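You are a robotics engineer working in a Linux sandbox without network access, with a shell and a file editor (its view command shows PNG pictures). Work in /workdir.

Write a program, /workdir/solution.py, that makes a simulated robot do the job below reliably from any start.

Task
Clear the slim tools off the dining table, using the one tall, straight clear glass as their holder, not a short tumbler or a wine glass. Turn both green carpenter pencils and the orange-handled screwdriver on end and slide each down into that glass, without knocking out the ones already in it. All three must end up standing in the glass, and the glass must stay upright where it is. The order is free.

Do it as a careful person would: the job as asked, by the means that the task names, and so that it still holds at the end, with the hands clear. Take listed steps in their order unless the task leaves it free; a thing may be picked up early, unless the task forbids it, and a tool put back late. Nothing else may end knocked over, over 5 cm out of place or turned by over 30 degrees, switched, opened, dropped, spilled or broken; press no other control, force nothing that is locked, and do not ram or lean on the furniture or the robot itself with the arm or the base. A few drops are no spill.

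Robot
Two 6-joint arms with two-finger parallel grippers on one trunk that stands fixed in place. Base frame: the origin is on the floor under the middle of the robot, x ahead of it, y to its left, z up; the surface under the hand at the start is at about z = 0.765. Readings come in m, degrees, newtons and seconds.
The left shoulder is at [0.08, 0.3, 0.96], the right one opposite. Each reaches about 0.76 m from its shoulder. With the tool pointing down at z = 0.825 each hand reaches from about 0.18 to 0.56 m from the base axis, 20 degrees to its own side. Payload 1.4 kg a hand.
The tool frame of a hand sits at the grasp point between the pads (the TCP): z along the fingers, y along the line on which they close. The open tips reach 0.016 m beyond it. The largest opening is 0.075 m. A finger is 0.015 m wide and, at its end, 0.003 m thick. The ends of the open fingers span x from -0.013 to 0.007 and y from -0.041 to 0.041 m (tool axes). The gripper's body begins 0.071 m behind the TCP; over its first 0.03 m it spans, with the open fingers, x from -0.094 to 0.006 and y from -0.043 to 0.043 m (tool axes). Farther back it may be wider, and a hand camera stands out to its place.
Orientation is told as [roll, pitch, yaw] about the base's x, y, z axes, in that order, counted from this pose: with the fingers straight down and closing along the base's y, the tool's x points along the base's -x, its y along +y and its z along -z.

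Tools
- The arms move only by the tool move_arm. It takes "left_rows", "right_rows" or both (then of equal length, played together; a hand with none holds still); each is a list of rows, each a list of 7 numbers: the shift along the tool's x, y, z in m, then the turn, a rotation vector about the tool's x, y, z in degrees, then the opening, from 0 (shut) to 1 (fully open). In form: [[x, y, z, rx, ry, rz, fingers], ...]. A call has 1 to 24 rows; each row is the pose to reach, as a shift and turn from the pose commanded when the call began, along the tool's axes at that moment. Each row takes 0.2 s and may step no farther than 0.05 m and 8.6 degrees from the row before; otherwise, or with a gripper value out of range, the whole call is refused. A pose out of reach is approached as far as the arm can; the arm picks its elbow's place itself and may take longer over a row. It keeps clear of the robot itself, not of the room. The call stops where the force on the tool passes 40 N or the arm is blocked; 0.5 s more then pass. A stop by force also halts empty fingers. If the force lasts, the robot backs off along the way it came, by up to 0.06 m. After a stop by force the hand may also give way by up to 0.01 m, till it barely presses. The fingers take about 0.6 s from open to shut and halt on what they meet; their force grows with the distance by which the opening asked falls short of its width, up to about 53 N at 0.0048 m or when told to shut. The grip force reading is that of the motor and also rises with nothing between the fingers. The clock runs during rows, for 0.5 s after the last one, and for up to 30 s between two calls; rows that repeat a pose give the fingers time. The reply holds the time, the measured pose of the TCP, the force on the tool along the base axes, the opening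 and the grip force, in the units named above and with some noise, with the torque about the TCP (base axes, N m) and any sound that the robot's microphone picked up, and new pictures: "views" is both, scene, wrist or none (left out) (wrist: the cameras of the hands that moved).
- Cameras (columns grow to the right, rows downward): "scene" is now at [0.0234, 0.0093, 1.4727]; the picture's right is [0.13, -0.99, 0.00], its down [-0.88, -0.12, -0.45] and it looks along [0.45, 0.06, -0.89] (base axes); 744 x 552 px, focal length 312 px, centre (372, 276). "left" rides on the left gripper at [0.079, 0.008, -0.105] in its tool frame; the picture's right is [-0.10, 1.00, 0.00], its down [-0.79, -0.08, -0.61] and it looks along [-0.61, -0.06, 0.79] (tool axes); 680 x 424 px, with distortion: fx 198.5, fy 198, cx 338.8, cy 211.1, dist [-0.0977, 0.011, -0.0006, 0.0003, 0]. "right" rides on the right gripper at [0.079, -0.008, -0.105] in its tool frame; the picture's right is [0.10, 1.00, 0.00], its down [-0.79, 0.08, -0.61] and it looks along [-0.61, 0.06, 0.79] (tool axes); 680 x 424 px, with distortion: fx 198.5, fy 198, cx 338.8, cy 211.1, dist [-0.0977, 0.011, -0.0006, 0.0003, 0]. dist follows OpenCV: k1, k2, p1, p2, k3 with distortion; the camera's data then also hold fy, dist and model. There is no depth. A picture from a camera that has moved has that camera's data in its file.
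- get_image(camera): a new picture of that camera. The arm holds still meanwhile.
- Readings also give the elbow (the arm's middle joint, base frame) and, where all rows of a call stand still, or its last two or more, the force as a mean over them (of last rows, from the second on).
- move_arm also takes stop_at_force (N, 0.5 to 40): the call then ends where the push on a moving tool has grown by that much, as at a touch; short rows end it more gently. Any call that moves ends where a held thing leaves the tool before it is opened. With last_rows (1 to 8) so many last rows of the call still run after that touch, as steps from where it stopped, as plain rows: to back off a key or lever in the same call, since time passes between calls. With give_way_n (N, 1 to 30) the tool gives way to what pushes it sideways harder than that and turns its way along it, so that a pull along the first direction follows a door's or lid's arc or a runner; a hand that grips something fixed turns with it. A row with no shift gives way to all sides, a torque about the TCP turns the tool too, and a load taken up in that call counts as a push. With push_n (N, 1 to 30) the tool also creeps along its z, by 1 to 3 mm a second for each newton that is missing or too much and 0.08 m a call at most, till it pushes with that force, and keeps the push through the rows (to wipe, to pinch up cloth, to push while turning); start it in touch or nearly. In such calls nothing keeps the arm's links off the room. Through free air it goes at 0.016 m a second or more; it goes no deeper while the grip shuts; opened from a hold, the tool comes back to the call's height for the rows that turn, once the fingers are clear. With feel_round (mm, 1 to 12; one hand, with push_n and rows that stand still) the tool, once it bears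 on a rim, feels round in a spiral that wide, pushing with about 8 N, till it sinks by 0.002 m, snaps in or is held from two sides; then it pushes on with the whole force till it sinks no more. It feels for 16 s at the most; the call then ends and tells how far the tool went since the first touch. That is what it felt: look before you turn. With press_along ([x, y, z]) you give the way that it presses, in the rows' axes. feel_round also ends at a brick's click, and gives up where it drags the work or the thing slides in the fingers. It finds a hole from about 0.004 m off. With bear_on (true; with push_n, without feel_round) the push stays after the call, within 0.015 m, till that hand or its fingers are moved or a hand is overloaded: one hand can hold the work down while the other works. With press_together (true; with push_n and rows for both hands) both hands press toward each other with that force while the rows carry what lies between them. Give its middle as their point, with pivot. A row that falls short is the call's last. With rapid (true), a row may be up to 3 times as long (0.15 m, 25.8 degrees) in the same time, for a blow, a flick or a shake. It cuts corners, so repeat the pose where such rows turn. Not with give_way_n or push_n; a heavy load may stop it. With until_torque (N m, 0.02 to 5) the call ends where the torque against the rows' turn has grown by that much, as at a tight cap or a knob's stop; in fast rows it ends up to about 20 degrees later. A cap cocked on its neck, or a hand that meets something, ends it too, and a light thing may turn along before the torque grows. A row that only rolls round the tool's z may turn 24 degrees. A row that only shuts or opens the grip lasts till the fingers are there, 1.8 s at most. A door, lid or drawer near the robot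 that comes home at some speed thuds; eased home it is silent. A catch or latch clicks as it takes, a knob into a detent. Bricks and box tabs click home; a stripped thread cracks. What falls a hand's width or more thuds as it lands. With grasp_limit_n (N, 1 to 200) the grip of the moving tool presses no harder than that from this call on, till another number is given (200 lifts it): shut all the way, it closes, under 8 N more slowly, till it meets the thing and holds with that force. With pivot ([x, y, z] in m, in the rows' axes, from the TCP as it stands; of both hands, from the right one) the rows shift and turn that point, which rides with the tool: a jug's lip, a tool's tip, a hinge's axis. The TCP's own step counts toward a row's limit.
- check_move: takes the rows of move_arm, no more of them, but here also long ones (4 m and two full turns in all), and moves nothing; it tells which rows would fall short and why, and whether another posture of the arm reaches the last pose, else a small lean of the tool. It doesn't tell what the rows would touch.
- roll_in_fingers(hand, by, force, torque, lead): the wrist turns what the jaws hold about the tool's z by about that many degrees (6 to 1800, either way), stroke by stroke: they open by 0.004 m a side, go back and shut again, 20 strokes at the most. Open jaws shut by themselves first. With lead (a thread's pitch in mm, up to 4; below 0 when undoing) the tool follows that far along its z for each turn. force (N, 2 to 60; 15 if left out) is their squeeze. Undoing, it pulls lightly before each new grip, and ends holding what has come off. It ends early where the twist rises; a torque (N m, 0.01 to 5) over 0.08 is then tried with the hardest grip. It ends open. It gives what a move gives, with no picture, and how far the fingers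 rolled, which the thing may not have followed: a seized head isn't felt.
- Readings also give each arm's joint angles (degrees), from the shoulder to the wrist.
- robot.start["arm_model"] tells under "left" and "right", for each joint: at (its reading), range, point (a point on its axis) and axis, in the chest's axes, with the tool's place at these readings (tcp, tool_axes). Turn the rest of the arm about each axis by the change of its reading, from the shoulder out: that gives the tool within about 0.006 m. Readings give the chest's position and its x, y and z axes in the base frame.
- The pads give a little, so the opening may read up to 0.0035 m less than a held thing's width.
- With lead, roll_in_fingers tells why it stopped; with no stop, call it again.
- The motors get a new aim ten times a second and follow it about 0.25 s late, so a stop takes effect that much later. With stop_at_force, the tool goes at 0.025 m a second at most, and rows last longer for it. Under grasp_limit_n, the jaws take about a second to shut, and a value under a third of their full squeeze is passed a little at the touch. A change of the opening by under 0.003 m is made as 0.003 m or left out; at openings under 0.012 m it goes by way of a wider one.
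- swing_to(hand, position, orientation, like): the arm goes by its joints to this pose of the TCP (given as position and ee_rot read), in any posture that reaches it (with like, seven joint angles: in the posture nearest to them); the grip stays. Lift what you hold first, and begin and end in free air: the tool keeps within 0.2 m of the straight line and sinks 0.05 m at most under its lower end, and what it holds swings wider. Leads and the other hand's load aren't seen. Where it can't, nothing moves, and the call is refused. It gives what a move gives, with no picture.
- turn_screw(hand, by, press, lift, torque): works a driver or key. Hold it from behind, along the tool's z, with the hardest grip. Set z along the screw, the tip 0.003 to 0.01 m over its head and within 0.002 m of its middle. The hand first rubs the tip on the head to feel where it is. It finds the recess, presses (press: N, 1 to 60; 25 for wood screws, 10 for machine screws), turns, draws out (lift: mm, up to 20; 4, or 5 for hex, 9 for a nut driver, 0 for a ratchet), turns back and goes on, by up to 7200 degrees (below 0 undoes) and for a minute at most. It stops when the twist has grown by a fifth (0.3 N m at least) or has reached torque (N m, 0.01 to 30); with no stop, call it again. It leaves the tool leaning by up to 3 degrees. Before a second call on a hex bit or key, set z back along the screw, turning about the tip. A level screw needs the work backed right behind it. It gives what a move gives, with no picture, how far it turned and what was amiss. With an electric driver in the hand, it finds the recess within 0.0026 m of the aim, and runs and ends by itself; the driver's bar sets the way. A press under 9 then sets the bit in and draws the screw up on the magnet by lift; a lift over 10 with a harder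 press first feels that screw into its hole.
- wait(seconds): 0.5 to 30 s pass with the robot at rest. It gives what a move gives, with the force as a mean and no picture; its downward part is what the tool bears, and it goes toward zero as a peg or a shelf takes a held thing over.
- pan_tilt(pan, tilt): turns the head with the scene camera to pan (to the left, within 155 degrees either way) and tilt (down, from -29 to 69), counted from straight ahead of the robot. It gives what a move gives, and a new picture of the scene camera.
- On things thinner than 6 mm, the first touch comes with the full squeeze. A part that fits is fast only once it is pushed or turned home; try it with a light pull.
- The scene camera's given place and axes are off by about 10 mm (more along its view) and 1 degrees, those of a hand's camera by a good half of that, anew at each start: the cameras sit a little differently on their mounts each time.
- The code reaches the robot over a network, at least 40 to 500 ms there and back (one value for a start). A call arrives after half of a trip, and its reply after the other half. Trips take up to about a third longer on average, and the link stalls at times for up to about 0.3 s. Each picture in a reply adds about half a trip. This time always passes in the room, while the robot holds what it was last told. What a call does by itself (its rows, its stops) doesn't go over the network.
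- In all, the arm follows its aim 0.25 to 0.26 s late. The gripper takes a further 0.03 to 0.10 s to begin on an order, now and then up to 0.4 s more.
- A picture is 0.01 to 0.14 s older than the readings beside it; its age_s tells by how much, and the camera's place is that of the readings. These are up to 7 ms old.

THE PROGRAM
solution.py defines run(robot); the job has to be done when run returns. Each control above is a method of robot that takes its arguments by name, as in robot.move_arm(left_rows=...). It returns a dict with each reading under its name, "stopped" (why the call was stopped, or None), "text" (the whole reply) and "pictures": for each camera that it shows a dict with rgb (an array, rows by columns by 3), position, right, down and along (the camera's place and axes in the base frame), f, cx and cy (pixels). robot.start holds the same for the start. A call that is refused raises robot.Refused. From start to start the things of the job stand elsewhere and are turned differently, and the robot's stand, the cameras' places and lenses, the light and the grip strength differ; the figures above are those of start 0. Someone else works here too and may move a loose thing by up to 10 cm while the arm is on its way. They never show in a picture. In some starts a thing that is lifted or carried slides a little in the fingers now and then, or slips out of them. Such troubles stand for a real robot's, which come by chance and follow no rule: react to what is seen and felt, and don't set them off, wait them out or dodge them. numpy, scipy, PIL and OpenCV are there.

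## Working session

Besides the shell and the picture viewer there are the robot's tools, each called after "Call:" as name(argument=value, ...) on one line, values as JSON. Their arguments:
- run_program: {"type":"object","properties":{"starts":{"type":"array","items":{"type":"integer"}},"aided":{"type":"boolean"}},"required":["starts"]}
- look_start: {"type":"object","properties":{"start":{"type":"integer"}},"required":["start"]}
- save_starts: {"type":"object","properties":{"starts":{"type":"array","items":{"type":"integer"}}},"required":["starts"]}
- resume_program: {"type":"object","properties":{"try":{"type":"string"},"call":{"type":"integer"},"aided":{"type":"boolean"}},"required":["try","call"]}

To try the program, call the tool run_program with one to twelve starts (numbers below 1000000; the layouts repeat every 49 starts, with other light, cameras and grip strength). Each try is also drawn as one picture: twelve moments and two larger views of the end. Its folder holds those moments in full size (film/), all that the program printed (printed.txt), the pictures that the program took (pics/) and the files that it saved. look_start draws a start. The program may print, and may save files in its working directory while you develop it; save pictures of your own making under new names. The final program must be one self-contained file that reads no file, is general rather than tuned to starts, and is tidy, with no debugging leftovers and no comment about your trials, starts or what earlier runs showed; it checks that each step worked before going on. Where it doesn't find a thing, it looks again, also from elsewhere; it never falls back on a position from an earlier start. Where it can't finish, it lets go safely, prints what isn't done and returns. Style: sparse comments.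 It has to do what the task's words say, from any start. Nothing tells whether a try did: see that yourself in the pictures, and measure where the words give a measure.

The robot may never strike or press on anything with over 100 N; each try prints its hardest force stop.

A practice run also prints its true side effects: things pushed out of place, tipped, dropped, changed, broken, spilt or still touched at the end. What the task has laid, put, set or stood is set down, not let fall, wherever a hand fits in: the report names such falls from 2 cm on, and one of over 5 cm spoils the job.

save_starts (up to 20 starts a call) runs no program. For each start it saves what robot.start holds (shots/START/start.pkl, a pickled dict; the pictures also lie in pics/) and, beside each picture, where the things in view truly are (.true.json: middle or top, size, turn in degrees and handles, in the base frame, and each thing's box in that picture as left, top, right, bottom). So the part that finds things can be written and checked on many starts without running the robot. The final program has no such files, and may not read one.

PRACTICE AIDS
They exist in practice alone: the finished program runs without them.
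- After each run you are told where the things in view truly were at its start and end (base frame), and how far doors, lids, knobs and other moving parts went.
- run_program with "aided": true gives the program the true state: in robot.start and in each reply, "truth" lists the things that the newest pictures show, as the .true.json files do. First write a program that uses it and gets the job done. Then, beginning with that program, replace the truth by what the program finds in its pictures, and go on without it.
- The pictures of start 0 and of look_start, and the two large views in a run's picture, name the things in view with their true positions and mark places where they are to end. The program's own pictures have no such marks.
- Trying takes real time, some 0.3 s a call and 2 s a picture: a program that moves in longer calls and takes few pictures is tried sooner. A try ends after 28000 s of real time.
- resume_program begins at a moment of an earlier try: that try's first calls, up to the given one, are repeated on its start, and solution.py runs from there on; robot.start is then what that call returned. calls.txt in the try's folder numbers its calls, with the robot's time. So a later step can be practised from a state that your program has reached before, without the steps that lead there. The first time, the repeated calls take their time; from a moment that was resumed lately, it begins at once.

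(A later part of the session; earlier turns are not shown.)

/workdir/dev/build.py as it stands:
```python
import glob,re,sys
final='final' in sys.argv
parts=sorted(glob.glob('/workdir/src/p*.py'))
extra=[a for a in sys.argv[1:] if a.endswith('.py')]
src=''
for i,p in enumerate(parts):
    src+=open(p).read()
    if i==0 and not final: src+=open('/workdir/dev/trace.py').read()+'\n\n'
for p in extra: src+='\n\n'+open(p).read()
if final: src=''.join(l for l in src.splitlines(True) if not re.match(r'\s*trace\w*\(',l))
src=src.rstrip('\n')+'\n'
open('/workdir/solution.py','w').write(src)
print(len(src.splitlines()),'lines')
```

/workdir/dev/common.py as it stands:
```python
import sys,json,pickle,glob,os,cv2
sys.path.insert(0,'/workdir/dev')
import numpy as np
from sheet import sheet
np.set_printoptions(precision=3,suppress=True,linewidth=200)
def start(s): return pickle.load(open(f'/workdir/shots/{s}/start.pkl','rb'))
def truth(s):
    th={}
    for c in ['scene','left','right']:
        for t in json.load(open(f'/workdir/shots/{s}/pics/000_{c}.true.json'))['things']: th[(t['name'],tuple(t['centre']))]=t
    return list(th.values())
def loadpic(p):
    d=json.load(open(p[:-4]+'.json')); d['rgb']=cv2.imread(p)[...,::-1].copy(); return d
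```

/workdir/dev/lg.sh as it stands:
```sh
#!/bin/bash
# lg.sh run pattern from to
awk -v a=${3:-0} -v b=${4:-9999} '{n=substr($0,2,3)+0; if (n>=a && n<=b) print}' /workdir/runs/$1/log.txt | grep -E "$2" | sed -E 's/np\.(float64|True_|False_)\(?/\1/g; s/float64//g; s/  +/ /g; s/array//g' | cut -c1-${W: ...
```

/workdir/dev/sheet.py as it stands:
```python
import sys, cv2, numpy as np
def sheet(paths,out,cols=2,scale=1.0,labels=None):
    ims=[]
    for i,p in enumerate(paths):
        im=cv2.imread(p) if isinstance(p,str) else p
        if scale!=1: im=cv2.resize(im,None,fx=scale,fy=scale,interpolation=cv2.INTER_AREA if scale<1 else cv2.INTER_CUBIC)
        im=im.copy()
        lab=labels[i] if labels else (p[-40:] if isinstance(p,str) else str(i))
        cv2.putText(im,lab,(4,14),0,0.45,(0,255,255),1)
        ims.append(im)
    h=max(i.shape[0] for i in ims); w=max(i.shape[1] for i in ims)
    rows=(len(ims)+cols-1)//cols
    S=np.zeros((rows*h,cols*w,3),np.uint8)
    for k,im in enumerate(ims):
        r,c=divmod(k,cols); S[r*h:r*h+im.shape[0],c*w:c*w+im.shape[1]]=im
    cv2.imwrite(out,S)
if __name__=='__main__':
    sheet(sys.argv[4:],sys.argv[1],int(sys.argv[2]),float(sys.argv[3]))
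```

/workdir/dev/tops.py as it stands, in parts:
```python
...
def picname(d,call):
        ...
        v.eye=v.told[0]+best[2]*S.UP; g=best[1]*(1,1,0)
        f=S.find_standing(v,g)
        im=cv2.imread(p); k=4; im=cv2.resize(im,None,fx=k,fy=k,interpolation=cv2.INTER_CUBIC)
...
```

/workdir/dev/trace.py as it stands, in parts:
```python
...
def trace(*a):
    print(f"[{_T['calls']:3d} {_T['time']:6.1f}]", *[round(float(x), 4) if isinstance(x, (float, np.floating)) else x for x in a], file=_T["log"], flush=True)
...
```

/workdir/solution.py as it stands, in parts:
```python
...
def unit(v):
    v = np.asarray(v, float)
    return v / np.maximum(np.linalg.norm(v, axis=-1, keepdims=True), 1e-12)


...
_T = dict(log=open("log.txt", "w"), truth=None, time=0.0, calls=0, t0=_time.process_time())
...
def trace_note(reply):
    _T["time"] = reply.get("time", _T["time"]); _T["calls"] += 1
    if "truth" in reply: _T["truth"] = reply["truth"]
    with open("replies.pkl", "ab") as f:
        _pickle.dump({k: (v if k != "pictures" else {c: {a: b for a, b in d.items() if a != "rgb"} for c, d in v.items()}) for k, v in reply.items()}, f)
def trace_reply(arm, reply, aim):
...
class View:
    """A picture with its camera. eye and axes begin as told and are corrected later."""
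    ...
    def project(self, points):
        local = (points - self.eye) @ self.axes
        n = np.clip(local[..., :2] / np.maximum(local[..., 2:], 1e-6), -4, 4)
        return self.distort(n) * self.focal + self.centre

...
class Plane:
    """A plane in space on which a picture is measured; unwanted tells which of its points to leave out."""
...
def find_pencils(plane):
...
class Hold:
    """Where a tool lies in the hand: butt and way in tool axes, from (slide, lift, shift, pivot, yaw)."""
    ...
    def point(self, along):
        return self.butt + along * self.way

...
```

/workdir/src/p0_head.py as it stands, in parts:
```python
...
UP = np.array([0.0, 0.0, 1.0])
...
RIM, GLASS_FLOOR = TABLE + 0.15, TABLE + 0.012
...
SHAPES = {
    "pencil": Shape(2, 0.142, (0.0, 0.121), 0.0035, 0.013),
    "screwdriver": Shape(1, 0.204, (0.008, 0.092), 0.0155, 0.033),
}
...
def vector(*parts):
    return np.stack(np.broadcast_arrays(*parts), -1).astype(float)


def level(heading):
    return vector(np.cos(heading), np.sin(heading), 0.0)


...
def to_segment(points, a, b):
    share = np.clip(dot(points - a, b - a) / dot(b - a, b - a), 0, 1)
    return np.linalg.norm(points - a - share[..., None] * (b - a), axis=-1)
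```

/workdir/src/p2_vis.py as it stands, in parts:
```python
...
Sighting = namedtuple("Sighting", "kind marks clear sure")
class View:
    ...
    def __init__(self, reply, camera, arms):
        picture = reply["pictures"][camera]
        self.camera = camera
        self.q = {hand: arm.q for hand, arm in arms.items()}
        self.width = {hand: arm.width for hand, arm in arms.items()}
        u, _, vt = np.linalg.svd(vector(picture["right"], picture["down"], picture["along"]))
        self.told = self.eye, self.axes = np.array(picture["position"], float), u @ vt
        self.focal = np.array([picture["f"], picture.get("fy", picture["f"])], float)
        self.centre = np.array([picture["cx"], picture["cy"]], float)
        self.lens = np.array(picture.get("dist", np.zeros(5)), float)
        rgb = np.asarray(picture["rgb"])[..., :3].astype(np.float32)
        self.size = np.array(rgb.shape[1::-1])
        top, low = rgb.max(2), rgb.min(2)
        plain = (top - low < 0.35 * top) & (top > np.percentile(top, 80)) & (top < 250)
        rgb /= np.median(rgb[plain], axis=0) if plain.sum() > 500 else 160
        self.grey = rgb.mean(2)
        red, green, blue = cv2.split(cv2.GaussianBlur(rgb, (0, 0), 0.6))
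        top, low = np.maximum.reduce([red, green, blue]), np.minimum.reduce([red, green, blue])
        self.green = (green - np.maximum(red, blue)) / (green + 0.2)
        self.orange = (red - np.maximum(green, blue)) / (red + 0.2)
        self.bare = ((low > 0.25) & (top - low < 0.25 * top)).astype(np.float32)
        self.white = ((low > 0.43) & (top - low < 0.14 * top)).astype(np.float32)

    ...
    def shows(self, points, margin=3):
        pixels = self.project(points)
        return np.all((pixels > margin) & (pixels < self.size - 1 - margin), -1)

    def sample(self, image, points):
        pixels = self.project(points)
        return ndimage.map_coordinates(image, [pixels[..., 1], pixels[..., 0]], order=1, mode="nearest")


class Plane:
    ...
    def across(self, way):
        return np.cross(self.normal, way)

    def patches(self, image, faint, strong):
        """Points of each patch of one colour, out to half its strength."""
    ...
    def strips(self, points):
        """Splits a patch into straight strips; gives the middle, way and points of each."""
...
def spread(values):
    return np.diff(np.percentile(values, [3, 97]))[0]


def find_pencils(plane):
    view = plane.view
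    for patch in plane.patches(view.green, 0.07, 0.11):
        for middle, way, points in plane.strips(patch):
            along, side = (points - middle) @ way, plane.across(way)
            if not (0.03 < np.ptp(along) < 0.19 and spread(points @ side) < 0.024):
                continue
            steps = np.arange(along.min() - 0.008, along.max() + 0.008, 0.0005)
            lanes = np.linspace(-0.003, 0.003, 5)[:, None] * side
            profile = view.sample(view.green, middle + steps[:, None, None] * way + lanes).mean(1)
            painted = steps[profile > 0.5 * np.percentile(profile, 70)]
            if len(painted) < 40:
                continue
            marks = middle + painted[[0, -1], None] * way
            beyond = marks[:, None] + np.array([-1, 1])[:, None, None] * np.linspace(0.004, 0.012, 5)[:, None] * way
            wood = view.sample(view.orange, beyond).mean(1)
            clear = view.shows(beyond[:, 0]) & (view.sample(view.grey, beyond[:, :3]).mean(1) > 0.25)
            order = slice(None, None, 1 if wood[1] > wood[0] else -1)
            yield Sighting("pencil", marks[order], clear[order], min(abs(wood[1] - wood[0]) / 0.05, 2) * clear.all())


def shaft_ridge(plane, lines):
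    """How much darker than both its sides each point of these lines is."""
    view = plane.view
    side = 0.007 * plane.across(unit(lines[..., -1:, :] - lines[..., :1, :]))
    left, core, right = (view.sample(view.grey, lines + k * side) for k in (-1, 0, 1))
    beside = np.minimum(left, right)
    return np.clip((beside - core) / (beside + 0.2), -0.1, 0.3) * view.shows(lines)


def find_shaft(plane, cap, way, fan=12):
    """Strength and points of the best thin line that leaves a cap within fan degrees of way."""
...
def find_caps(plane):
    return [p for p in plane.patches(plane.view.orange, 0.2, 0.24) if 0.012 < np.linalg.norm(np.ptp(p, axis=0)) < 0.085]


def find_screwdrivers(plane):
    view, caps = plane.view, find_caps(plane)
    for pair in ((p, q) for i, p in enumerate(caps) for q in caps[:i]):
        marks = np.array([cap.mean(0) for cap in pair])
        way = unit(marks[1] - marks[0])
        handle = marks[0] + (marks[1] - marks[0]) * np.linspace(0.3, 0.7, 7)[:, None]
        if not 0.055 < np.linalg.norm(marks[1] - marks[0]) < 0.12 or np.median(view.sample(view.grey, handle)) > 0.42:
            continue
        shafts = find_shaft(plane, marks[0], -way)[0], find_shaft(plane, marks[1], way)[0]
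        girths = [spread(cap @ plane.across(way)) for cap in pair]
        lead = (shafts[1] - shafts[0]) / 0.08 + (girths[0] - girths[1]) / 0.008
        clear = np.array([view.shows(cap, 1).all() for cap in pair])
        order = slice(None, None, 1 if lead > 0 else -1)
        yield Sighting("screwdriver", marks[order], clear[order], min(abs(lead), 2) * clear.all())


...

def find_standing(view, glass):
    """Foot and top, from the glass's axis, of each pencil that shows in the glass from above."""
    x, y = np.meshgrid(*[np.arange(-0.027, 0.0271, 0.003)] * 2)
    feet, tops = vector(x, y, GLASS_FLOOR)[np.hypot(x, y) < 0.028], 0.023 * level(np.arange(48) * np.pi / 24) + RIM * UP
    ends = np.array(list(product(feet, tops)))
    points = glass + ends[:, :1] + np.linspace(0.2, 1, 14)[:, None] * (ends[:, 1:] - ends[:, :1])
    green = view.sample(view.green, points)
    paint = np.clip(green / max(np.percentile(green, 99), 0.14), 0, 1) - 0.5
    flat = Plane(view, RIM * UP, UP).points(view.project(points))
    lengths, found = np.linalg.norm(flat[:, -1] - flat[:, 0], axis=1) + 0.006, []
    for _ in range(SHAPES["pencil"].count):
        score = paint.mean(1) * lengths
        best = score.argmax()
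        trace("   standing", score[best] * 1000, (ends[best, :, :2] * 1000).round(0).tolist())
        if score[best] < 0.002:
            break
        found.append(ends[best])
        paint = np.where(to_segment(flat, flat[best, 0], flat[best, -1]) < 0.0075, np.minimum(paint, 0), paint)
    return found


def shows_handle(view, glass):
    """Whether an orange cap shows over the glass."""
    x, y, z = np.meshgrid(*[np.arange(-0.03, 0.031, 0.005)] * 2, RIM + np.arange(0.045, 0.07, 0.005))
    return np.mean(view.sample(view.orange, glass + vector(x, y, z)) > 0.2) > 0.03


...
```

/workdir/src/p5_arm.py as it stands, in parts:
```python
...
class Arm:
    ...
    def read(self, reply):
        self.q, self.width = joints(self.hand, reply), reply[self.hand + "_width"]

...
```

View /workdir/dev/a.png

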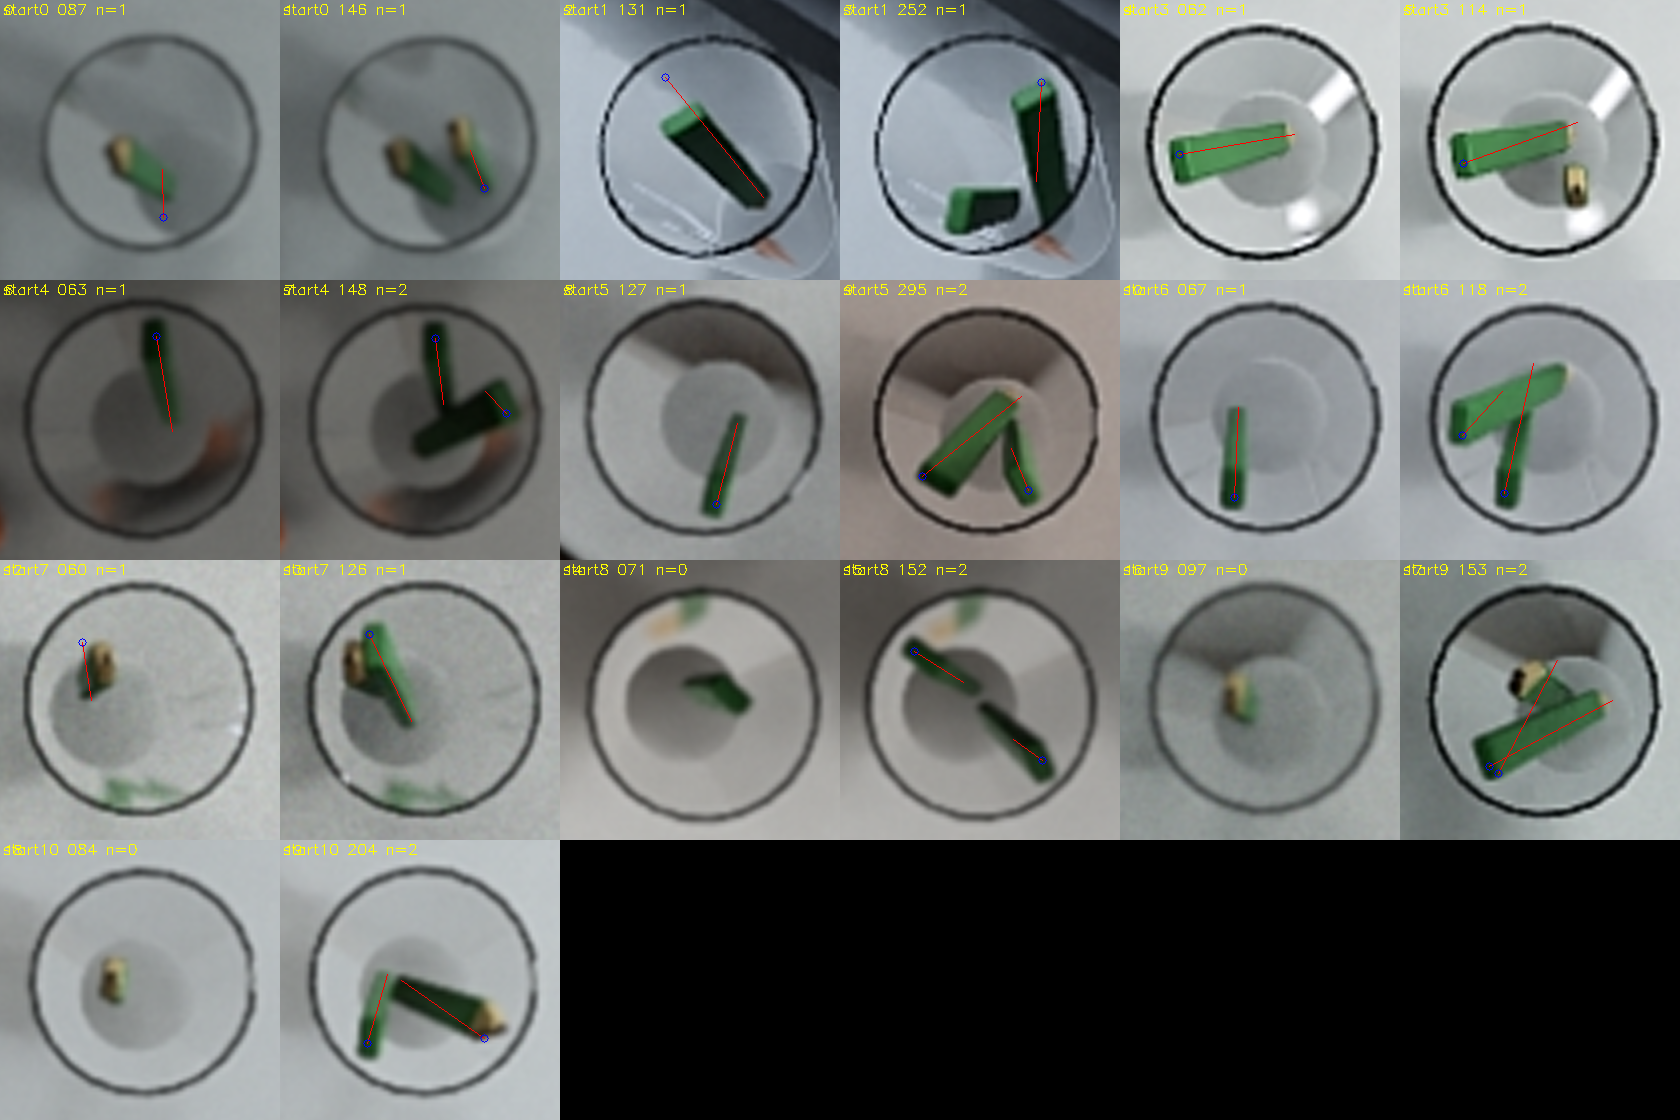

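```bash
cd /workdir && dev/lg.sh 010_start5 "SETB|RELEASE|entry|held|both|   hold|heading" 25 62 | head -50; echo; dev/lg.sh 010_start0 "SETB|RELEASE|entry|held|both|   hold|heading" 38 44
```

```text
[ 28 82.7] hold [14.4 6.8 0. 20. 0. ] mid err [-8. 2. -1.] true tilt 0 yaw 135.0 mine tilt 0 yaw 134 [0.334, 0.164, 0.84] 0
[ 29 84.4] heading 97.5 0.8281
[ 33 95.6] held right [ True True] [[-1.0, -0.0, -19.0], [-1.0, -0.0, -1.0]] 12.0872
[ 33 95.6] hold [-4.6 7.3 0.9 31.4 0.7] mid err [ -8. 11. -18.] true tilt 90 yaw -23.0 mine tilt 79 yaw 100 [0.334, 0.164, 0.84] 0
[ 33 95.6] held scene [False False] [[-1.0, 0.0, -15.0], [-0.0, -25.0, 16.0]] 43.4987
[ 33 95.6] hold [-4.6 7.3 0.9 31.4 0.7] mid err [ -8. 11. -18.] true tilt 90 yaw -23.0 mine tilt 79 yaw 100 [0.334, 0.164, 0.84] 0
[ 33 95.6] look both (True, [True_, False_]) | pencil 1: [-5. -1.] -1d | screwdriver 3: [-1. -5.] -2d | glass [-4. -2.]
[ 33 95.6] heading 90.0 0.2088
[ 33 95.6] entry [0. 0.] [0. 0.] 0.0
[ 36 99.0] held right [ True True] [[-0.0, -0.0, 18.0], [0.0, 0.0, 0.0]] 41.1331
[ 36 99.0] hold [-4.6 7.3 0.9 31.5 0.7] mid err [ -5. 8. -21.] true tilt 79 yaw -82.0 mine tilt 90 yaw 93 [0.334, 0.164, 0.84] 0
[ 36 99.0] held right [ True True] [[-0.0, -0.0, 18.0], [0.0, 0.0, 0.0]] 1.9055
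[ 36 99.0] hold [13.7 4.2 0.9 20.7 -0.4] mid err [-3. -6. -2.] true tilt 79 yaw -82.0 mine tilt 79 yaw -84 [0.334, 0.164, 0.84] 0
[ 36 99.0] held scene [False True] [[-1.0, -3.0, -31.0], [-1.0, 2.0, -3.0]] 1.7414
[ 36 99.0] hold [13.7 6.6 1.1 20. -0.4] mid err [-4. -4. -3.] true tilt 79 yaw -82.0 mine tilt 79 yaw -84 [0.334, 0.164, 0.84] 0
[ 36 99.0] look both (True, [True_, True_]) | pencil 1: [-5. -1.] -1d | screwdriver 3: [-2. -5.] -2d | glass [-5. -2.]
[ 36 99.0] SETBACK the pencil is not in line with the glass
[ 37 101.3] heading 105.0 0.4833
[ 40 104.4] held right [ True True] [[0.0, 0.0, -17.0], [-0.0, -0.0, -1.0]] 11.2544
[ 40 104.4] hold [-2.2 7.4 1.3 29.5 0.4] mid err [ -7. 7. -16.] true tilt 90 yaw -8.0 mine tilt 80 yaw 107 [0.334, 0.164, 0.84] 0
[ 40 104.4] held scene [False False] [[-1.0, 1.0, -16.0], [1.0, -19.0, 13.0]] 24.7835
[ 40 104.4] hold [-2.2 7.4 1.3 29.5 0.4] mid err [ -7. 7. -16.] true tilt 90 yaw -8.0 mine tilt 80 yaw 107 [0.334, 0.164, 0.84] 0
[ 40 104.4] look both (True, [True_, False_]) | pencil 1: [-5. -1.] -1d | screwdriver 3: [-1. -5.] -2d | glass [-5. -2.]
[ 40 104.4] heading 97.5 0.1949
[ 40 104.4] entry [0. 0.] [0. 0.] 0.0
[ 43 107.9] held right [ True True] [[-0.0, 0.0, 15.0], [-0.0, -0.0, 1.0]] 31.0364
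[ 43 107.9] hold [-2.2 7.5 1.3 29.4 0.4] mid err [ -6. 7. -18.] true tilt 80 yaw -76.0 mine tilt 90 yaw -115 [0.334, 0.164, 0.84] 0
[ 43 107.9] held right [ True True] [[-0.0, 0.0, 15.0], [-0.0, -0.0, 1.0]] 1.3577
[ 43 107.9] hold [13.7 4.7 1.3 19.9 -0.4] mid err [-4. -5. -2.] true tilt 80 yaw -76.0 mine tilt 80 yaw -79 [0.334, 0.164, 0.84] 0
[ 43 107.9] held scene [False True] [[-0.0, -3.0, -31.0], [-1.0, 2.0, -3.0]] 1.1057
[ 43 107.9] hold [13.4 6.2 1.5 19.9 -0.3] mid err [-5. -4. -3.] true tilt 80 yaw -76.0 mine tilt 80 yaw -79 [0.334, 0.164, 0.84] 0
[ 43 107.9] look both (True, [True_, True_]) | pencil 1: [-5. -1.] -1d | screwdriver 3: [-1. -5.] -2d | glass [-5. -2.]
[ 43 107.9] SETBACK the pencil is not in line with the glass
[ 44 110.1] heading 105.0 0.4242
[ 47 112.9] held right [ True True] [[-0.0, -0.0, -17.0], [-0.0, -0.0, -1.0]] 11.2878
[ 47 112.9] hold [-2.5 7. 1.6 29.9 0.5] mid err [ -8. 7. -16.] true tilt 89 yaw -99.0 mine tilt 80 yaw 114 [0.334, 0.164, 0.84] 0
[ 47 112.9] held scene [False True] [[-1.0, 2.0, -16.0], [1.0, -19.0, 14.0]] 28.7223
[ 47 112.9] hold [-2.5 7. 1.6 29.9 0.5] mid err [ -8. 7. -16.] true tilt 89 yaw -99.0 mine tilt 80 yaw 114 [0.334, 0.164, 0.84] 0
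[ 47 112.9] look both (True, [True_, False_]) | pencil 1: [-5. -1.] -1d | screwdriver 3: [-1. -4.] -2d | glass [-4. -2.]
[ 47 112.9] heading 97.5 0.1971
[ 47 112.9] entry [0. 0.] [0. 0.] 0.0
[ 50 116.5] held right [ True True] [[-0.0, -0.0, 15.0], [-0.0, -0.0, 0.0]] 30.5642
[ 50 116.5] hold [-2.5 7. 1.5 29.9 0.5] mid err [ -7. 6. -18.] true tilt 80 yaw -71.0 mine tilt 89 yaw 40 [0.334, 0.164, 0.84] 0
[ 50 116.5] held right [ True True] [[-0.0, -0.0, 15.0], [-0.0, -0.0, 0.0]] 1.3458
[ 50 116.5] hold [13.3 4.5 1.4 20. -0.4] mid err [-4. -6. -2.] true tilt 80 yaw -71.0 mine tilt 80 yaw -74 [0.334, 0.164, 0.84] 0
[ 50 116.5] held scene [False True] [[0.0, -3.0, -29.0], [-1.0, 1.0, -1.0]] 0.5723
[ 50 116.5] hold [13.1 5.9 1.5 19.9 -0.3] mid err [-5. -4. -3.] true tilt 80 yaw -71.0 mine tilt 80 yaw -74 [0.334, 0.164, 0.84] 0
[ 50 116.5] look both (True, [True_, True_]) | pencil 1: [-5. -1.] -1d | screwdriver 3: [-1. -4.] -2d | glass [-5. -2.]
[ 50 116.5] SETBACK the pencil is not in line with the glass
[ 54 125.5] held right [False True] [[6.0, -6.0, -0.0], [1.0, -0.0, -0.0]] 0.2552

[ 38 99.1] hold [ 125.8 -6. -0.1 -146.1 0.1] mid err [1. 3. 2.] true tilt 81 yaw 97.0 mine tilt 87 yaw 147 [0.377, 0.213, 0.84] 0
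[ 39 100.3] hold [ 125.8 -6. -0.1 -146.1 0.1] mid err [1. 5. 3.] true tilt 82 yaw 95.0 mine tilt 88 yaw 155 [0.377, 0.213, 0.84] 0
[ 40 101.4] hold [ 125.8 -6. -0.1 -146.1 0.1] mid err [2. 4. 2.] true tilt 82 yaw 94.0 mine tilt 88 yaw 152 [0.377, 0.213, 0.84] 0
[ 41 102.7] hold [ 125.8 -6. -0.1 -146.1 0.1] mid err [2. 5. 3.] true tilt 81 yaw 95.0 mine tilt 88 yaw 148 [0.377, 0.213, 0.84] 0
[ 43 102.7] held right [ True False] [[0.0, -0.0, -0.0], [-0.0, 0.0, 8.0]] 0.0717
[ 43 102.7] hold [ 125.9 -6. -0.1 -146.2 0.1] mid err [2. 5. 2.] true tilt 81 yaw 95.0 mine tilt 88 yaw 147 [0.377, 0.213, 0.84] 0
[ 43 102.7] held scene [ True False] [[9.0, -16.0, -18.0], [5.0, -8.0, -31.0]] 18.216
[ 43 102.7] hold [ 120.3 -5. -0.1 -151.3 0.3] mid err [ 2. -7. 3.] true tilt 81 yaw 95.0 mine tilt 83 yaw 93 [0.377, 0.213, 0.84] 0
[ 43 102.7] look both (True, [True_, True_]) | screwdriver 2: [ 7. -10.] -3d | pencil 3: [-24. 4.] 178d | glass [ 4. -5.]
[ 43 102.7] SETBACK the pencil is not in line with the glass
```

```bash
cd /workdir && dev/lg.sh 010_start7 "SETB|RELEASE|entry|PLAN|standing" 0 220 | cut -c1-150; echo;  dev/lg.sh 010_start10 "SETB|RELEASE|entry|PLAN|standing" | cut -c1-140 | uniq -f2
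```

```text
[ 9 32.1] PLAN pencil 1 Plan(cost=2.746348333156531), hand='right', grip=Grip(at=0.065, side=-1, tilt=0, lean=0, skew=0, cost=0.0), target=(([ 0.3098,
[ 13 43.1] PLAN pencil 1 Plan(cost=4.913997484864919), hand='right', grip=Grip(at=0.113, side=-1, tilt=20, lean=0, skew=0, cost=2.6), target=None)
[ 16 54.6] PLAN pencil 1 Plan(cost=4.996259948468545), hand='right', grip=Grip(at=0.113, side=-1, tilt=20, lean=0, skew=0, cost=2.6), target=None)
[ 27 73.6] entry [ 3. 10.] [ 3. 10.] 2.0179
[ 43 92.4] RELEASE at 40.9576
[ 49 105.5] standing 1.105 [[6.0, 3.0], [22.0, 6.0]]
[ 54 122.2] PLAN pencil 2 Plan(cost=0.43005895934436966), hand='right', grip=Grip(at=0.018, side=1, tilt=28, lean=0, skew=0, cost=0), target=None)
[ 57 133.2] PLAN pencil 2 Plan(cost=0.4301574212669004), hand='right', grip=Grip(at=0.018, side=1, tilt=28, lean=0, skew=0, cost=0), target=None)
[ 69 154.9] entry [4. 9.] [4. 9.] 0.411
[ 79 167.2] RELEASE at 103.6701
[ 80 169.7] SETBACK the pencil did not slide down
[ 84 173.8] entry [0. 0.] [0. 0.] 0.7958
[102 194.8] RELEASE at 9.4472
[108 207.5] standing 9.1251 [[-9.0, -0.0], [22.0, 6.0]]
[108 207.5] standing 0.0 [[3.0, -6.0], [21.0, 9.0]]
[145 353.9] PLAN screwdriver 3 Plan(cost=1.9669399275159587), hand='right', grip=Grip(at=0.05, side=1, tilt=5, lean=0, skew=0, cost=0.6666666666666666
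[151 376.9] PLAN screwdriver 3 Plan(cost=1.9613791449536473), hand='right', grip=Grip(at=0.05, side=1, tilt=5, lean=0, skew=0, cost=0.6666666666666666
[153 382.0] SETBACK the screwdriver is no longer where it was
[190 526.8] PLAN screwdriver 3 Plan(cost=1.9850394383556154), hand='right', grip=Grip(at=0.05, side=1, tilt=5, lean=0, skew=0, cost=0.6666666666666666
[196 549.5] PLAN screwdriver 3 Plan(cost=1.9779979799974978), hand='right', grip=Grip(at=0.05, side=1, tilt=5, lean=0, skew=0, cost=0.6666666666666666
[198 555.0] SETBACK the screwdriver is no longer where it was

[ 9 31.0] PLAN pencil 2 Plan(cost=1.7735617354753803), hand='right', grip=Grip(at=0.014, side=1, tilt=10, lean=0, skew=0, cost=1), target=No
[ 16 55.7] PLAN pencil 2 Plan(cost=1.8879837936614985), hand='right', grip=Grip(at=0.014, side=1, tilt=10, lean=0, skew=0, cost=1), target=N
[ 19 63.7] PLAN pencil 2 Plan(cost=1.9095263811413148), hand='right', grip=Grip(at=0.014, side=1, tilt=10, lean=0, skew=0, cost=1), target=N
[ 23 73.7] SETBACK the pencil is no longer where it was
[ 29 90.5] PLAN pencil 1 Plan(cost=3.5388390579342093), hand='right', grip=Grip(at=0.113, side=-1, tilt=28, lean=0, skew=0, cost=2), target=
[ 32 102.1] PLAN pencil 1 Plan(cost=3.459056562123031), hand='right', grip=Grip(at=0.113, side=-1, tilt=28, lean=0, skew=0, cost=2), target=
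[ 44 129.4] entry [ 3. 10.] [ 3. 10.] 1.8648
[ 62 151.9] RELEASE at 15.987
[ 68 165.0] standing -4.74 [[-6.0, 27.0], [-6.0, 22.0]]
[ 73 182.0] PLAN pencil 2 Plan(cost=0.4797328106419716), hand='right', grip=Grip(at=0.018, side=1, tilt=28, lean=0, skew=0, cost=0), target=
[ 76 193.3] PLAN pencil 2 Plan(cost=0.47914534569218487), hand='right', grip=Grip(at=0.018, side=1, tilt=28, lean=0, skew=0, cost=0), target
[ 87 215.3] entry [ 3. 10.] [ 3. 10.] 0.4951
[ 96 227.9] RELEASE at 116.8596
[ 97 230.1] SETBACK the pencil did not slide down
[101 234.3] entry [-4. 3.] [-4. 3.] 1.2825
[111 249.5] RELEASE at 97.033
[112 252.1] SETBACK the pencil did not slide down
[116 256.4] entry [6. 8.] [ 2. 17.] 1.2329
[125 269.7] RELEASE at 119.7705
[126 272.1] SETBACK the pencil did not slide down
[140 306.1] PLAN pencil 4 Plan(cost=1.0770705540882084), hand='right', grip=Grip(at=0.017, side=1, tilt=20, lean=0, skew=0, cost=0.4), targe
[144 318.6] PLAN pencil 4 Plan(cost=1.0982381581657854), hand='right', grip=Grip(at=0.017, side=1, tilt=20, lean=0, skew=0, cost=0.4), targe
[155 340.6] entry [ 3. 10.] [ 3. 10.] 1.0904
[173 363.6] RELEASE at 12.4229
[179 376.9] standing 7.9911 [[6.0, 15.0], [-16.0, 16.0]]
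[179 376.9] standing 1.4687 [[6.0, 9.0], [-16.0, -16.0]]
[216 527.5] PLAN screwdriver 3 Plan(cost=4.167857091641035), hand='left', grip=Grip(at=0.05, side=1, tilt=5, lean=12, skew=0, cost=1.4666666
[220 538.4] PLAN screwdriver 3 Plan(cost=4.349069739880771), hand='left', grip=Grip(at=0.05, side=1, tilt=5, lean=12, skew=0, cost=1.4666666
[223 544.9] PLAN screwdriver 3 Plan(cost=4.326243010414978), hand='left', grip=Grip(at=0.05, side=1, tilt=5, lean=12, skew=0, cost=1.4666666
[238 576.6] entry [ 7. -16.] [ 2. -5.] 1.0608
[259 606.0] RELEASE at -1.8798
```

```bash
cd /workdir && dev/lg.sh 010_start0 "SETB|RELEASE|entry|held|   hold|heading" 24 36 | cut -c1-130; echo;  dev/lg.sh 010_start7 "SETB|RELEASE|entry|held|   hold|heading|down" 20 43 | cut -c1-130 | grep -vE "^\[ (3[13-5]|3[89]|4[01])"; dev/lg.sh 010_start7 "." 151 153 | cut -c1-200; python3 - <<'EOF'
import sys; sys.path.insert(0,'/workdir/dev')
from tops import picname
print(picname('/workdir/runs/010_start7',153))
EOF
```

```text
[ 27 78.2] hold [ 117.3 -5.7 0. -151.8 0. ] mid err [-15. -4. -1.] true tilt 0 yaw -42.0 mine tilt 0 yaw -44 [0.377, 0.213, 0.84] 
[ 28 79.9] heading 90.0 1.1667
[ 32 90.4] held right [ True True] [[1.0, 0.0, 1.0], [0.0, 0.0, -9.0]] 2.2869
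[ 32 90.4] hold [ 125.8 -6.1 -0.3 -146.2 -0. ] mid err [-2. 7. 1.] true tilt 88 yaw 95.0 mine tilt 84 yaw -86 [0.377, 0.213, 0.84]
[ 32 90.4] held scene [ True False] [[5.0, -23.0, -2.0], [2.0, -9.0, -22.0]] 29.03
[ 32 90.4] hold [ 125.8 -6.1 -0.3 -146.2 -0. ] mid err [-2. 7. 1.] true tilt 88 yaw 95.0 mine tilt 84 yaw -86 [0.377, 0.213, 0.84]
[ 32 90.4] heading 75.0 0.5588
[ 32 90.4] entry [7. 7.] [ 3. 10.] 0.8844
[ 35 94.2] held right [ True False] [[0.0, -0.0, -0.0], [-1.0, 0.0, 8.0]] 0.3009
[ 35 94.2] hold [ 125.8 -6. -0.1 -146.1 0.1] mid err [-2. 4. 1.] true tilt 82 yaw 95.0 mine tilt 88 yaw 147 [0.377, 0.213, 0.84] 0
[ 35 94.2] held scene [ True False] [[10.0, -17.0, -11.0], [5.0, -8.0, -22.0]] 22.457
[ 35 94.2] hold [ 125.8 -6. -0.1 -146.1 0.1] mid err [-2. 4. 1.] true tilt 82 yaw 95.0 mine tilt 88 yaw 147 [0.377, 0.213, 0.84] 0

[ 23 65.9] hold [ 116.2 -6.2 0. -160.1 0. ] mid err [ 5. 2. -1.] true tilt 1 yaw 14.0 mine tilt 0 yaw 14 [0.399, -0.119, 0.84] 0
[ 24 67.6] heading 75.0 1.3401
[ 27 73.6] held right [False False] [[1.0, -0.0, -10.0], [0.0, -0.0, -4.0]] 0.1073
[ 27 73.6] hold [ 116.2 -6.3 -0.2 -159. 0.2] mid err [1. 3. 5.] true tilt 89 yaw 76.0 mine tilt 89 yaw -143 [0.399, -0.119, 0.84] 
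[ 27 73.6] held scene [ True False] [[-1.0, -3.0, -7.0], [0.0, -0.0, -21.0]] 0.6563
[ 27 73.6] hold [ 120.2 -6.2 -0.2 -160.6 0.3] mid err [0. 2. 0.] true tilt 89 yaw 76.0 mine tilt 89 yaw 98 [0.399, -0.119, 0.84] 0
[ 27 73.6] heading 75.0 0.709
[ 27 73.6] entry [ 3. 10.] [ 3. 10.] 2.0179
[ 30 77.3] held right [False False] [[-1.0, 0.0, -5.0], [0.0, -0.0, -1.0]] 0.5819
[ 30 77.3] hold [ 120. -6.2 -0.2 -161.2 0.1] mid err [-2. 1. 0.] true tilt 90 yaw 5.0 mine tilt 89 yaw 46 [0.399, -0.119, 0.84] 0
[ 30 77.3] held scene [ True False] [[0.0, 1.0, 1.0], [-0.0, -1.0, -19.0]] 0.2512
[ 30 77.3] hold [ 119.6 -5.9 -0.2 -160.5 0.1] mid err [-2. 1. 1.] true tilt 90 yaw 5.0 mine tilt 90 yaw -55 [0.399, -0.119, 0.84] 
[ 32 80.7] down 0.917 -3.4517
[ 32 80.7] hold [ 119.6 -5.9 -0.2 -160.5 0.1] mid err [-2. 1. -0.] true tilt 90 yaw 127.0 mine tilt 89 yaw 150 [0.399, -0.119, 0.8
[ 36 85.4] down 0.869 -1.4594
[ 36 85.4] hold [ 119.6 -5.9 -0.2 -160.5 0.1] mid err [-0. -0. -0.] true tilt 90 yaw 48.0 mine tilt 90 yaw 7 [0.399, -0.119, 0.84]
[ 42 91.1] down 0.821 -0.6433
[ 42 91.1] hold [ 99.5 -7.2 -0. -158.4 -0. ] mid err [-6. 4. 16.] true tilt 88 yaw 90.0 mine tilt 90 yaw 32 [0.399, -0.119, 0.84] 
[ 43 92.4] down 0.817 0.9942
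[ 43 92.4] hold [ 99.5 -7.2 -0. -158.4 -0. ] mid err [-5. 5. 16.] true tilt 88 yaw 93.0 mine tilt 90 yaw 4 [0.399, -0.119, 0.84] 0
[ 43 92.4] RELEASE at 40.9576
[151 376.9] fingertip 1 508.3655
[151 376.9] fingertip -1 0.1095
[151 376.9] lying pencil [] []
[151 376.9] lying screwdriver [] []
[151 376.9] look right set() | screwdriver 3: [-0. 1.] 0d | glass [0. 2.]
[151 376.9] PLAN screwdriver 3 Plan(cost=1.9613791449536473), hand='right', grip=Grip(at=0.05, side=1, tilt=5, lean=0, skew=0, cost=0.6666666666666666), target=None)
[151 376.9] route right gap 0.036 ends 0.0432 0.036
[152 382.0] move r [0.291 0.152 0.843] lag [ 0.5 -0.3 3.8] q [ 69. 54. -32. 67. -4. -111.] w 0.061 F [-0.5, -1.4, 0.6] 
[153 382.0] lying pencil [] []
[153 382.0] lying screwdriver [] []
[153 382.0] look right set() | screwdriver 3: [-0. 1.] 0d | glass [0. 2.]
[153 382.0] SETBACK the screwdriver is no longer where it was
[153 382.0] route right gap 0.0214 ends 0.037 0.0214
/workdir/runs/010_start7/pics/180_right.png
```

```bash
cd /workdir && dev/lg.sh 010_start7 "held|   hold|rim" 37 39 | cut -c1-130; python3 - <<'EOF'
import sys; sys.path.insert(0,'/workdir/dev')
from tops import picname
from sheet import sheet
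import cv2
R='/workdir/runs/'
fs=[picname(R+'010_start7',153),picname(R+'010_start7',37),picname(R+'010_start0',31),picname(R+'010_start5',32)]
print(fs)
sheet([cv2.imread(f) for f in fs],'/workdir/dev/a.png',2,1.0)
EOF
```

```text
[ 38 85.4] rim scene 0.8 [0. 1.2 0. ] 0.5311
[ 38 85.4] held right [ True False] [[0.0, -0.0, 26.0], [-0.0, 0.0, -1.0]] 19.5248
[ 38 85.4] hold [ 103.2 -6.3 -0.1 -154.3 -0.1] mid err [-4. 4. 12.] true tilt 90 yaw 47.0 mine tilt 84 yaw -94 [0.399, -0.119, 0.8
[ 38 85.4] held scene [False False] [[-2.0, -7.0, -0.0], [1.0, 4.0, -26.0]] 5.0229
[ 38 85.4] hold [ 99.5 -7.2 -0. -158.4 -0. ] mid err [-5. 2. 14.] true tilt 90 yaw 47.0 mine tilt 88 yaw -68 [0.399, -0.119, 0.84]
[ 39 87.4] hold [ 99.5 -7.2 -0. -158.4 -0. ] mid err [-6. 5. 16.] true tilt 88 yaw 95.0 mine tilt 90 yaw 111 [0.399, -0.119, 0.84]
['/workdir/runs/010_start7/pics/180_right.png', '/workdir/runs/010_start7/pics/045_right.png', '/workdir/runs/010_start0/pics/041_right.png', '/workdir/runs/010_start5/pics/042_right.png']
```

View /workdir/dev/a.png

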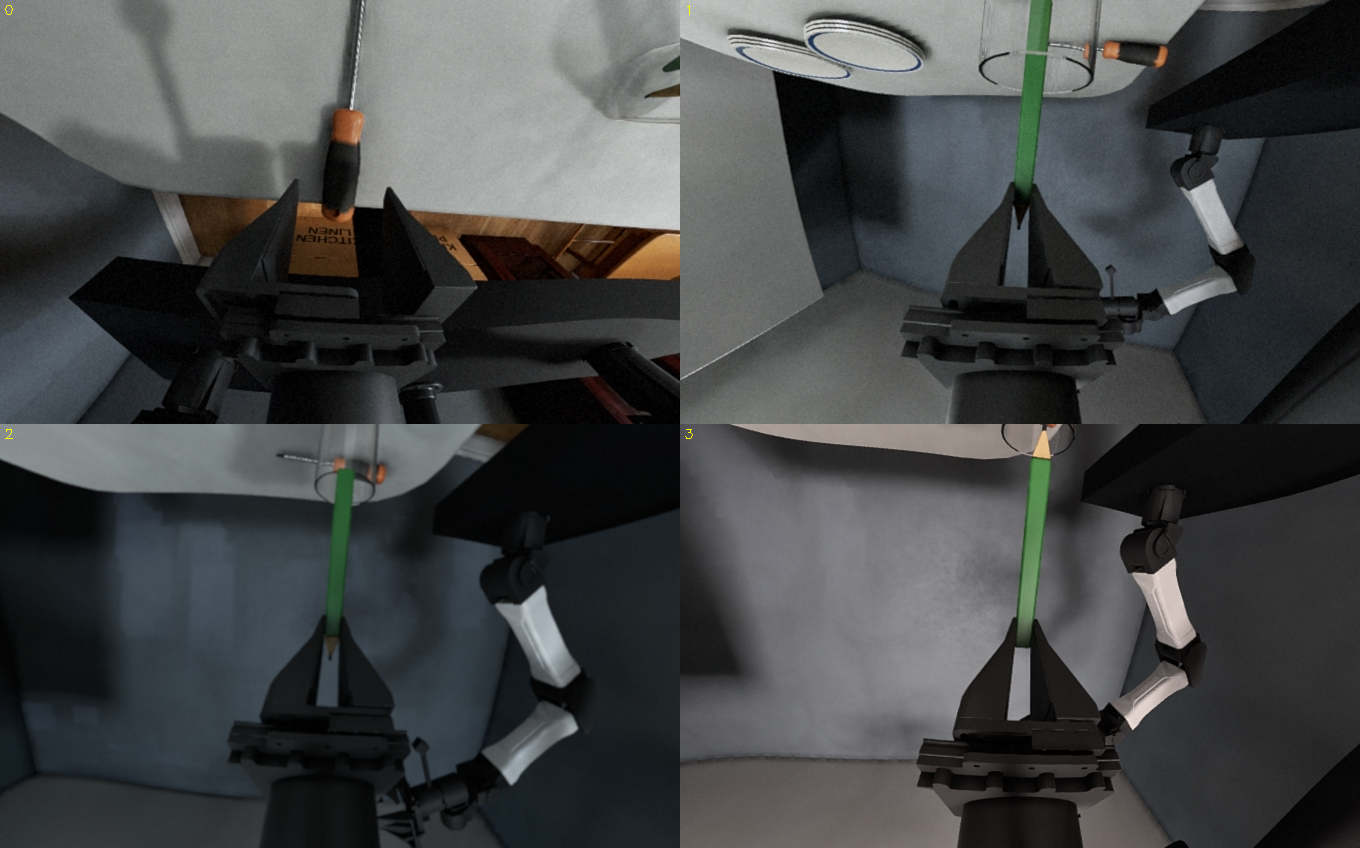

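```bash
cd /workdir && cat > dev/t12.py <<'EOF'
import os,sys; os.chdir('/tmp'); sys.path.insert(0,'/workdir'); sys.path.insert(0,'/workdir/dev')
from common import *
import solution as S
S._T['log']=sys.stdout
R='/workdir/runs/'
ims=[]
for f,st in ((R+'010_start5/pics/042_right.png',[14.4,6.8,0,20,0]),(R+'010_start0/pics/041_right.png',[117.3,-5.7,0,-151.8,0]),(R+'010_start7/pics/045_right.png',[116.2,-6.2,0,-160,0]),(R+'008_start12/pics/042_right.png',[14.8,4.4,0,20.1,0])):
    v=S.View({'pictures':{'right':loadpic(f)}},'right',{})
    v.eye=np.array([0.079,-0.008,-0.105]); u,_,vt=np.linalg.svd(np.array([[0.10,1,0],[-0.79,0.08,-0.61],[-0.61,0.06,0.79]]).T); v.axes=u@vt
    h=S.Hold('pencil',np.array(st)/[1000,1000,1000,57.3,57.3])
    a,b=h.point(0),h.point(0.121); way=S.unit(b-a); sight=a-v.eye
    pl=S.Plane(v,a,S.unit(sight-(sight@way)*way))
    k=3
    im=cv2.resize((255*(cv2.imread(f)/255.)**0.7).astype(np.uint8),None,fx=k,fy=k,interpolation=cv2.INTER_CUBIC)
    g=cv2.resize(np.clip(v.green*600,0,255).astype(np.uint8),None,fx=k,fy=k)[...,None].repeat(3,2)
    for s in S.find_pencils(pl):
        print((s.marks-a)@way*1000,s.clear)
        for p in s.marks: cv2.circle(im,tuple(((v.project(p)+.5)*k).astype(int)),5,(0,0,255),1)
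    for p in (a,b,h.point(0.142),np.array([0.005,0.008,0.017]),np.array([0.005,-0.008,0.017])): cv2.circle(im,tuple(((v.project(p)+.5)*k).astype(int)),3,(255,255,0),-1)
    ims.append(np.hstack([im[:760,930:1130],g[:760,930:1130]]))
sheet(ims,'/workdir/dev/a.png',4,1.0)
EOF
python3 dev/t12.py
```

```text
[ 16.6857 120.6847] [ True  True]
[115.3174   9.3175] [ True  True]
[ 27.042  -18.9563] [ True False]
[ 13.6258 111.6241] [ True False]
[ 16.5348 130.5324] [False  True]
```

View /workdir/dev/a.png

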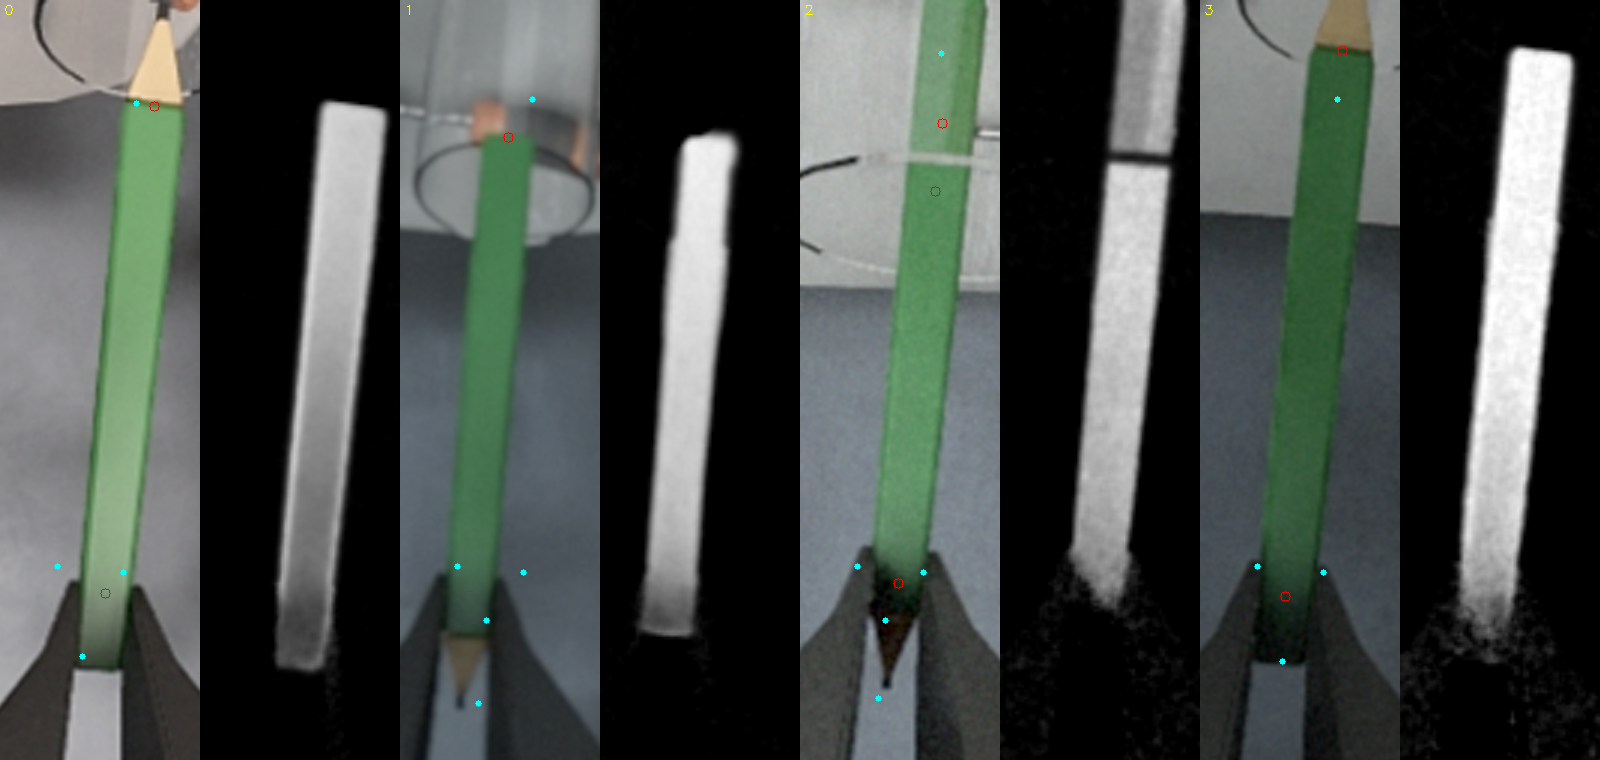

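```bash
cd /workdir && python3 - <<'EOF'
def sub(path, old, new, count=1):
    s=open(path).read()
    assert old in s, (path, old)
    open(path,'w').write(s.replace(old,new,count))
V='src/p2_vis.py'
sub(V,'''        self.bare = (''','''        self.colour = (top - low) / (top + 0.2)
        self.bare = (''')
s=open(V).read()
a=s.index('def find_standing'); b=s.index('def shows_handle')
s=s[:a]+'''def find_standing(view, glass, most):
    """Foot and top, from the glass's axis, of each pencil that shows in the glass from above."""
    x, y = np.meshgrid(*[np.arange(-0.027, 0.0271, 0.003)] * 2)
    spots = vector(x, y, 0)[np.hypot(x, y) < 0.026]
    feet, tops = np.moveaxis(list(product(spots + GLASS_FLOOR * UP, spots + RIM * UP)), 1, 0)
    lows = Plane(view, RIM * UP, UP).points(view.project(glass + 0.9 * feet + 0.1 * tops))
    lines = lows[:, None] + np.linspace(0, 1, 12)[:, None] * (glass + tops - lows)[:, None]
    paint = view.sample(cv2.GaussianBlur(np.clip(view.colour / 0.16 - 1, -0.5, 0.5), (0, 0), 1.8), lines)
    lengths, leans = np.linalg.norm(lines[:, -1] - lows, axis=1), np.linalg.norm((tops - feet)[:, :2], axis=1)
    found = []
    for _ in range(most):
        score = paint.mean(1) * (lengths + 0.012) - 0.03 * leans
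        best = score.argmax()
        trace("   standing", score[best] * 1000, (feet[best, :2] * 1000).round(0), (tops[best, :2] * 1000).round(0))
        if score[best] < 0.001:
            break
        found.append((feet[best], tops[best]))
        paint = np.where(to_segment(lines, lows[best], lines[best, -1] + 1e-6) < 0.0075, np.minimum(paint, -0.05), paint)
    return found


'''+s[b:]
a=s.index('def find_pencils'); b=s.index('def shaft_ridge')
s=s[:a]+'''def find_pencils(plane):
    view, found = plane.view, []
    for patch in sorted(plane.patches(view.green, 0.07, 0.11), key=len, reverse=True):
        for middle, way, points in plane.strips(patch):
            along, side = (points - middle) @ way, plane.across(way)
            known = any(to_segment(middle, *marks) < 0.006 for marks in found)
            if known or not (0.03 < np.ptp(along) < 0.19 and spread(points @ side) < 0.024):
                continue
            steps = np.arange(along.min() - 0.05, along.max() + 0.05, 0.0005)
            lanes = np.linspace(-0.003, 0.003, 5)[:, None] * side
            profile = view.sample(view.green, middle + steps[:, None, None] * way + lanes).mean(1)
            painted = steps[profile > 0.45 * np.percentile(profile[100:-100], 70)]
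            painted = max(np.split(painted, np.nonzero(np.diff(painted) > 0.007)[0] + 1), key=len)
            if len(painted) < 40:
                continue
            marks = middle + painted[[0, -1], None] * way
            beyond = marks[:, None] + np.array([-1, 1])[:, None, None] * np.linspace(0.004, 0.012, 5)[:, None] * way
            wood = view.sample(view.orange, beyond).mean(1)
            clear = view.shows(beyond[:, 0]) & (view.sample(view.grey, beyond[:, :3]).mean(1) > 0.25)
            order = slice(None, None, 1 if wood[1] > wood[0] else -1)
            found.append(marks)
            yield Sighting("pencil", marks[order], clear[order], min(abs(wood[1] - wood[0]) / 0.05, 2) * clear.all())


'''+s[b:]
s=s.replace('''    view, caps = plane.view, find_caps(plane)
    for pair''','''    view, caps = plane.view, find_caps(plane)
    lone = [cap.mean(0) for cap in caps]
    for pair''')
s=s.replace('''        yield Sighting("screwdriver", marks[order], clear[order], min(abs(lead), 2) * clear.all())
''','''        lone = [cap for cap in lone if to_segment(cap, *marks) > 0.001]
        yield Sighting("screwdriver", marks[order], clear[order], min(abs(lead), 2) * clear.all())
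    for cap in lone:
        ways = level(np.radians(np.arange(0, 360, 5)))
        shades = view.sample(view.grey, cap - ways[:, None] * np.linspace(0.025, 0.06, 6)[:, None]).mean(1)
        if shades.min() < 0.42:
            strength, shaft = find_shaft(plane, cap, unit(ways[shades < shades.min() + 0.05].mean(0)), 20)
            if strength > 0.06:
                marks = np.array([cap - np.ptp(SHAPES["screwdriver"].marks) * unit(shaft[-1] - cap), cap])
                yield Sighting("screwdriver", marks, np.array([False, True]), 0)
''')
open(V,'w').write(s)
EOF
python3 dev/build.py; sed -i 's/f=S.find_standing(v,g)/f=S.find_standing(v,g,2); f=[np.array(e) for e in f]/' dev/tops.py; python3 dev/tops.py 010_start{0,1,3,4,5,6,7,8,9,10} 009_start12
```

```text
1665 lines
```

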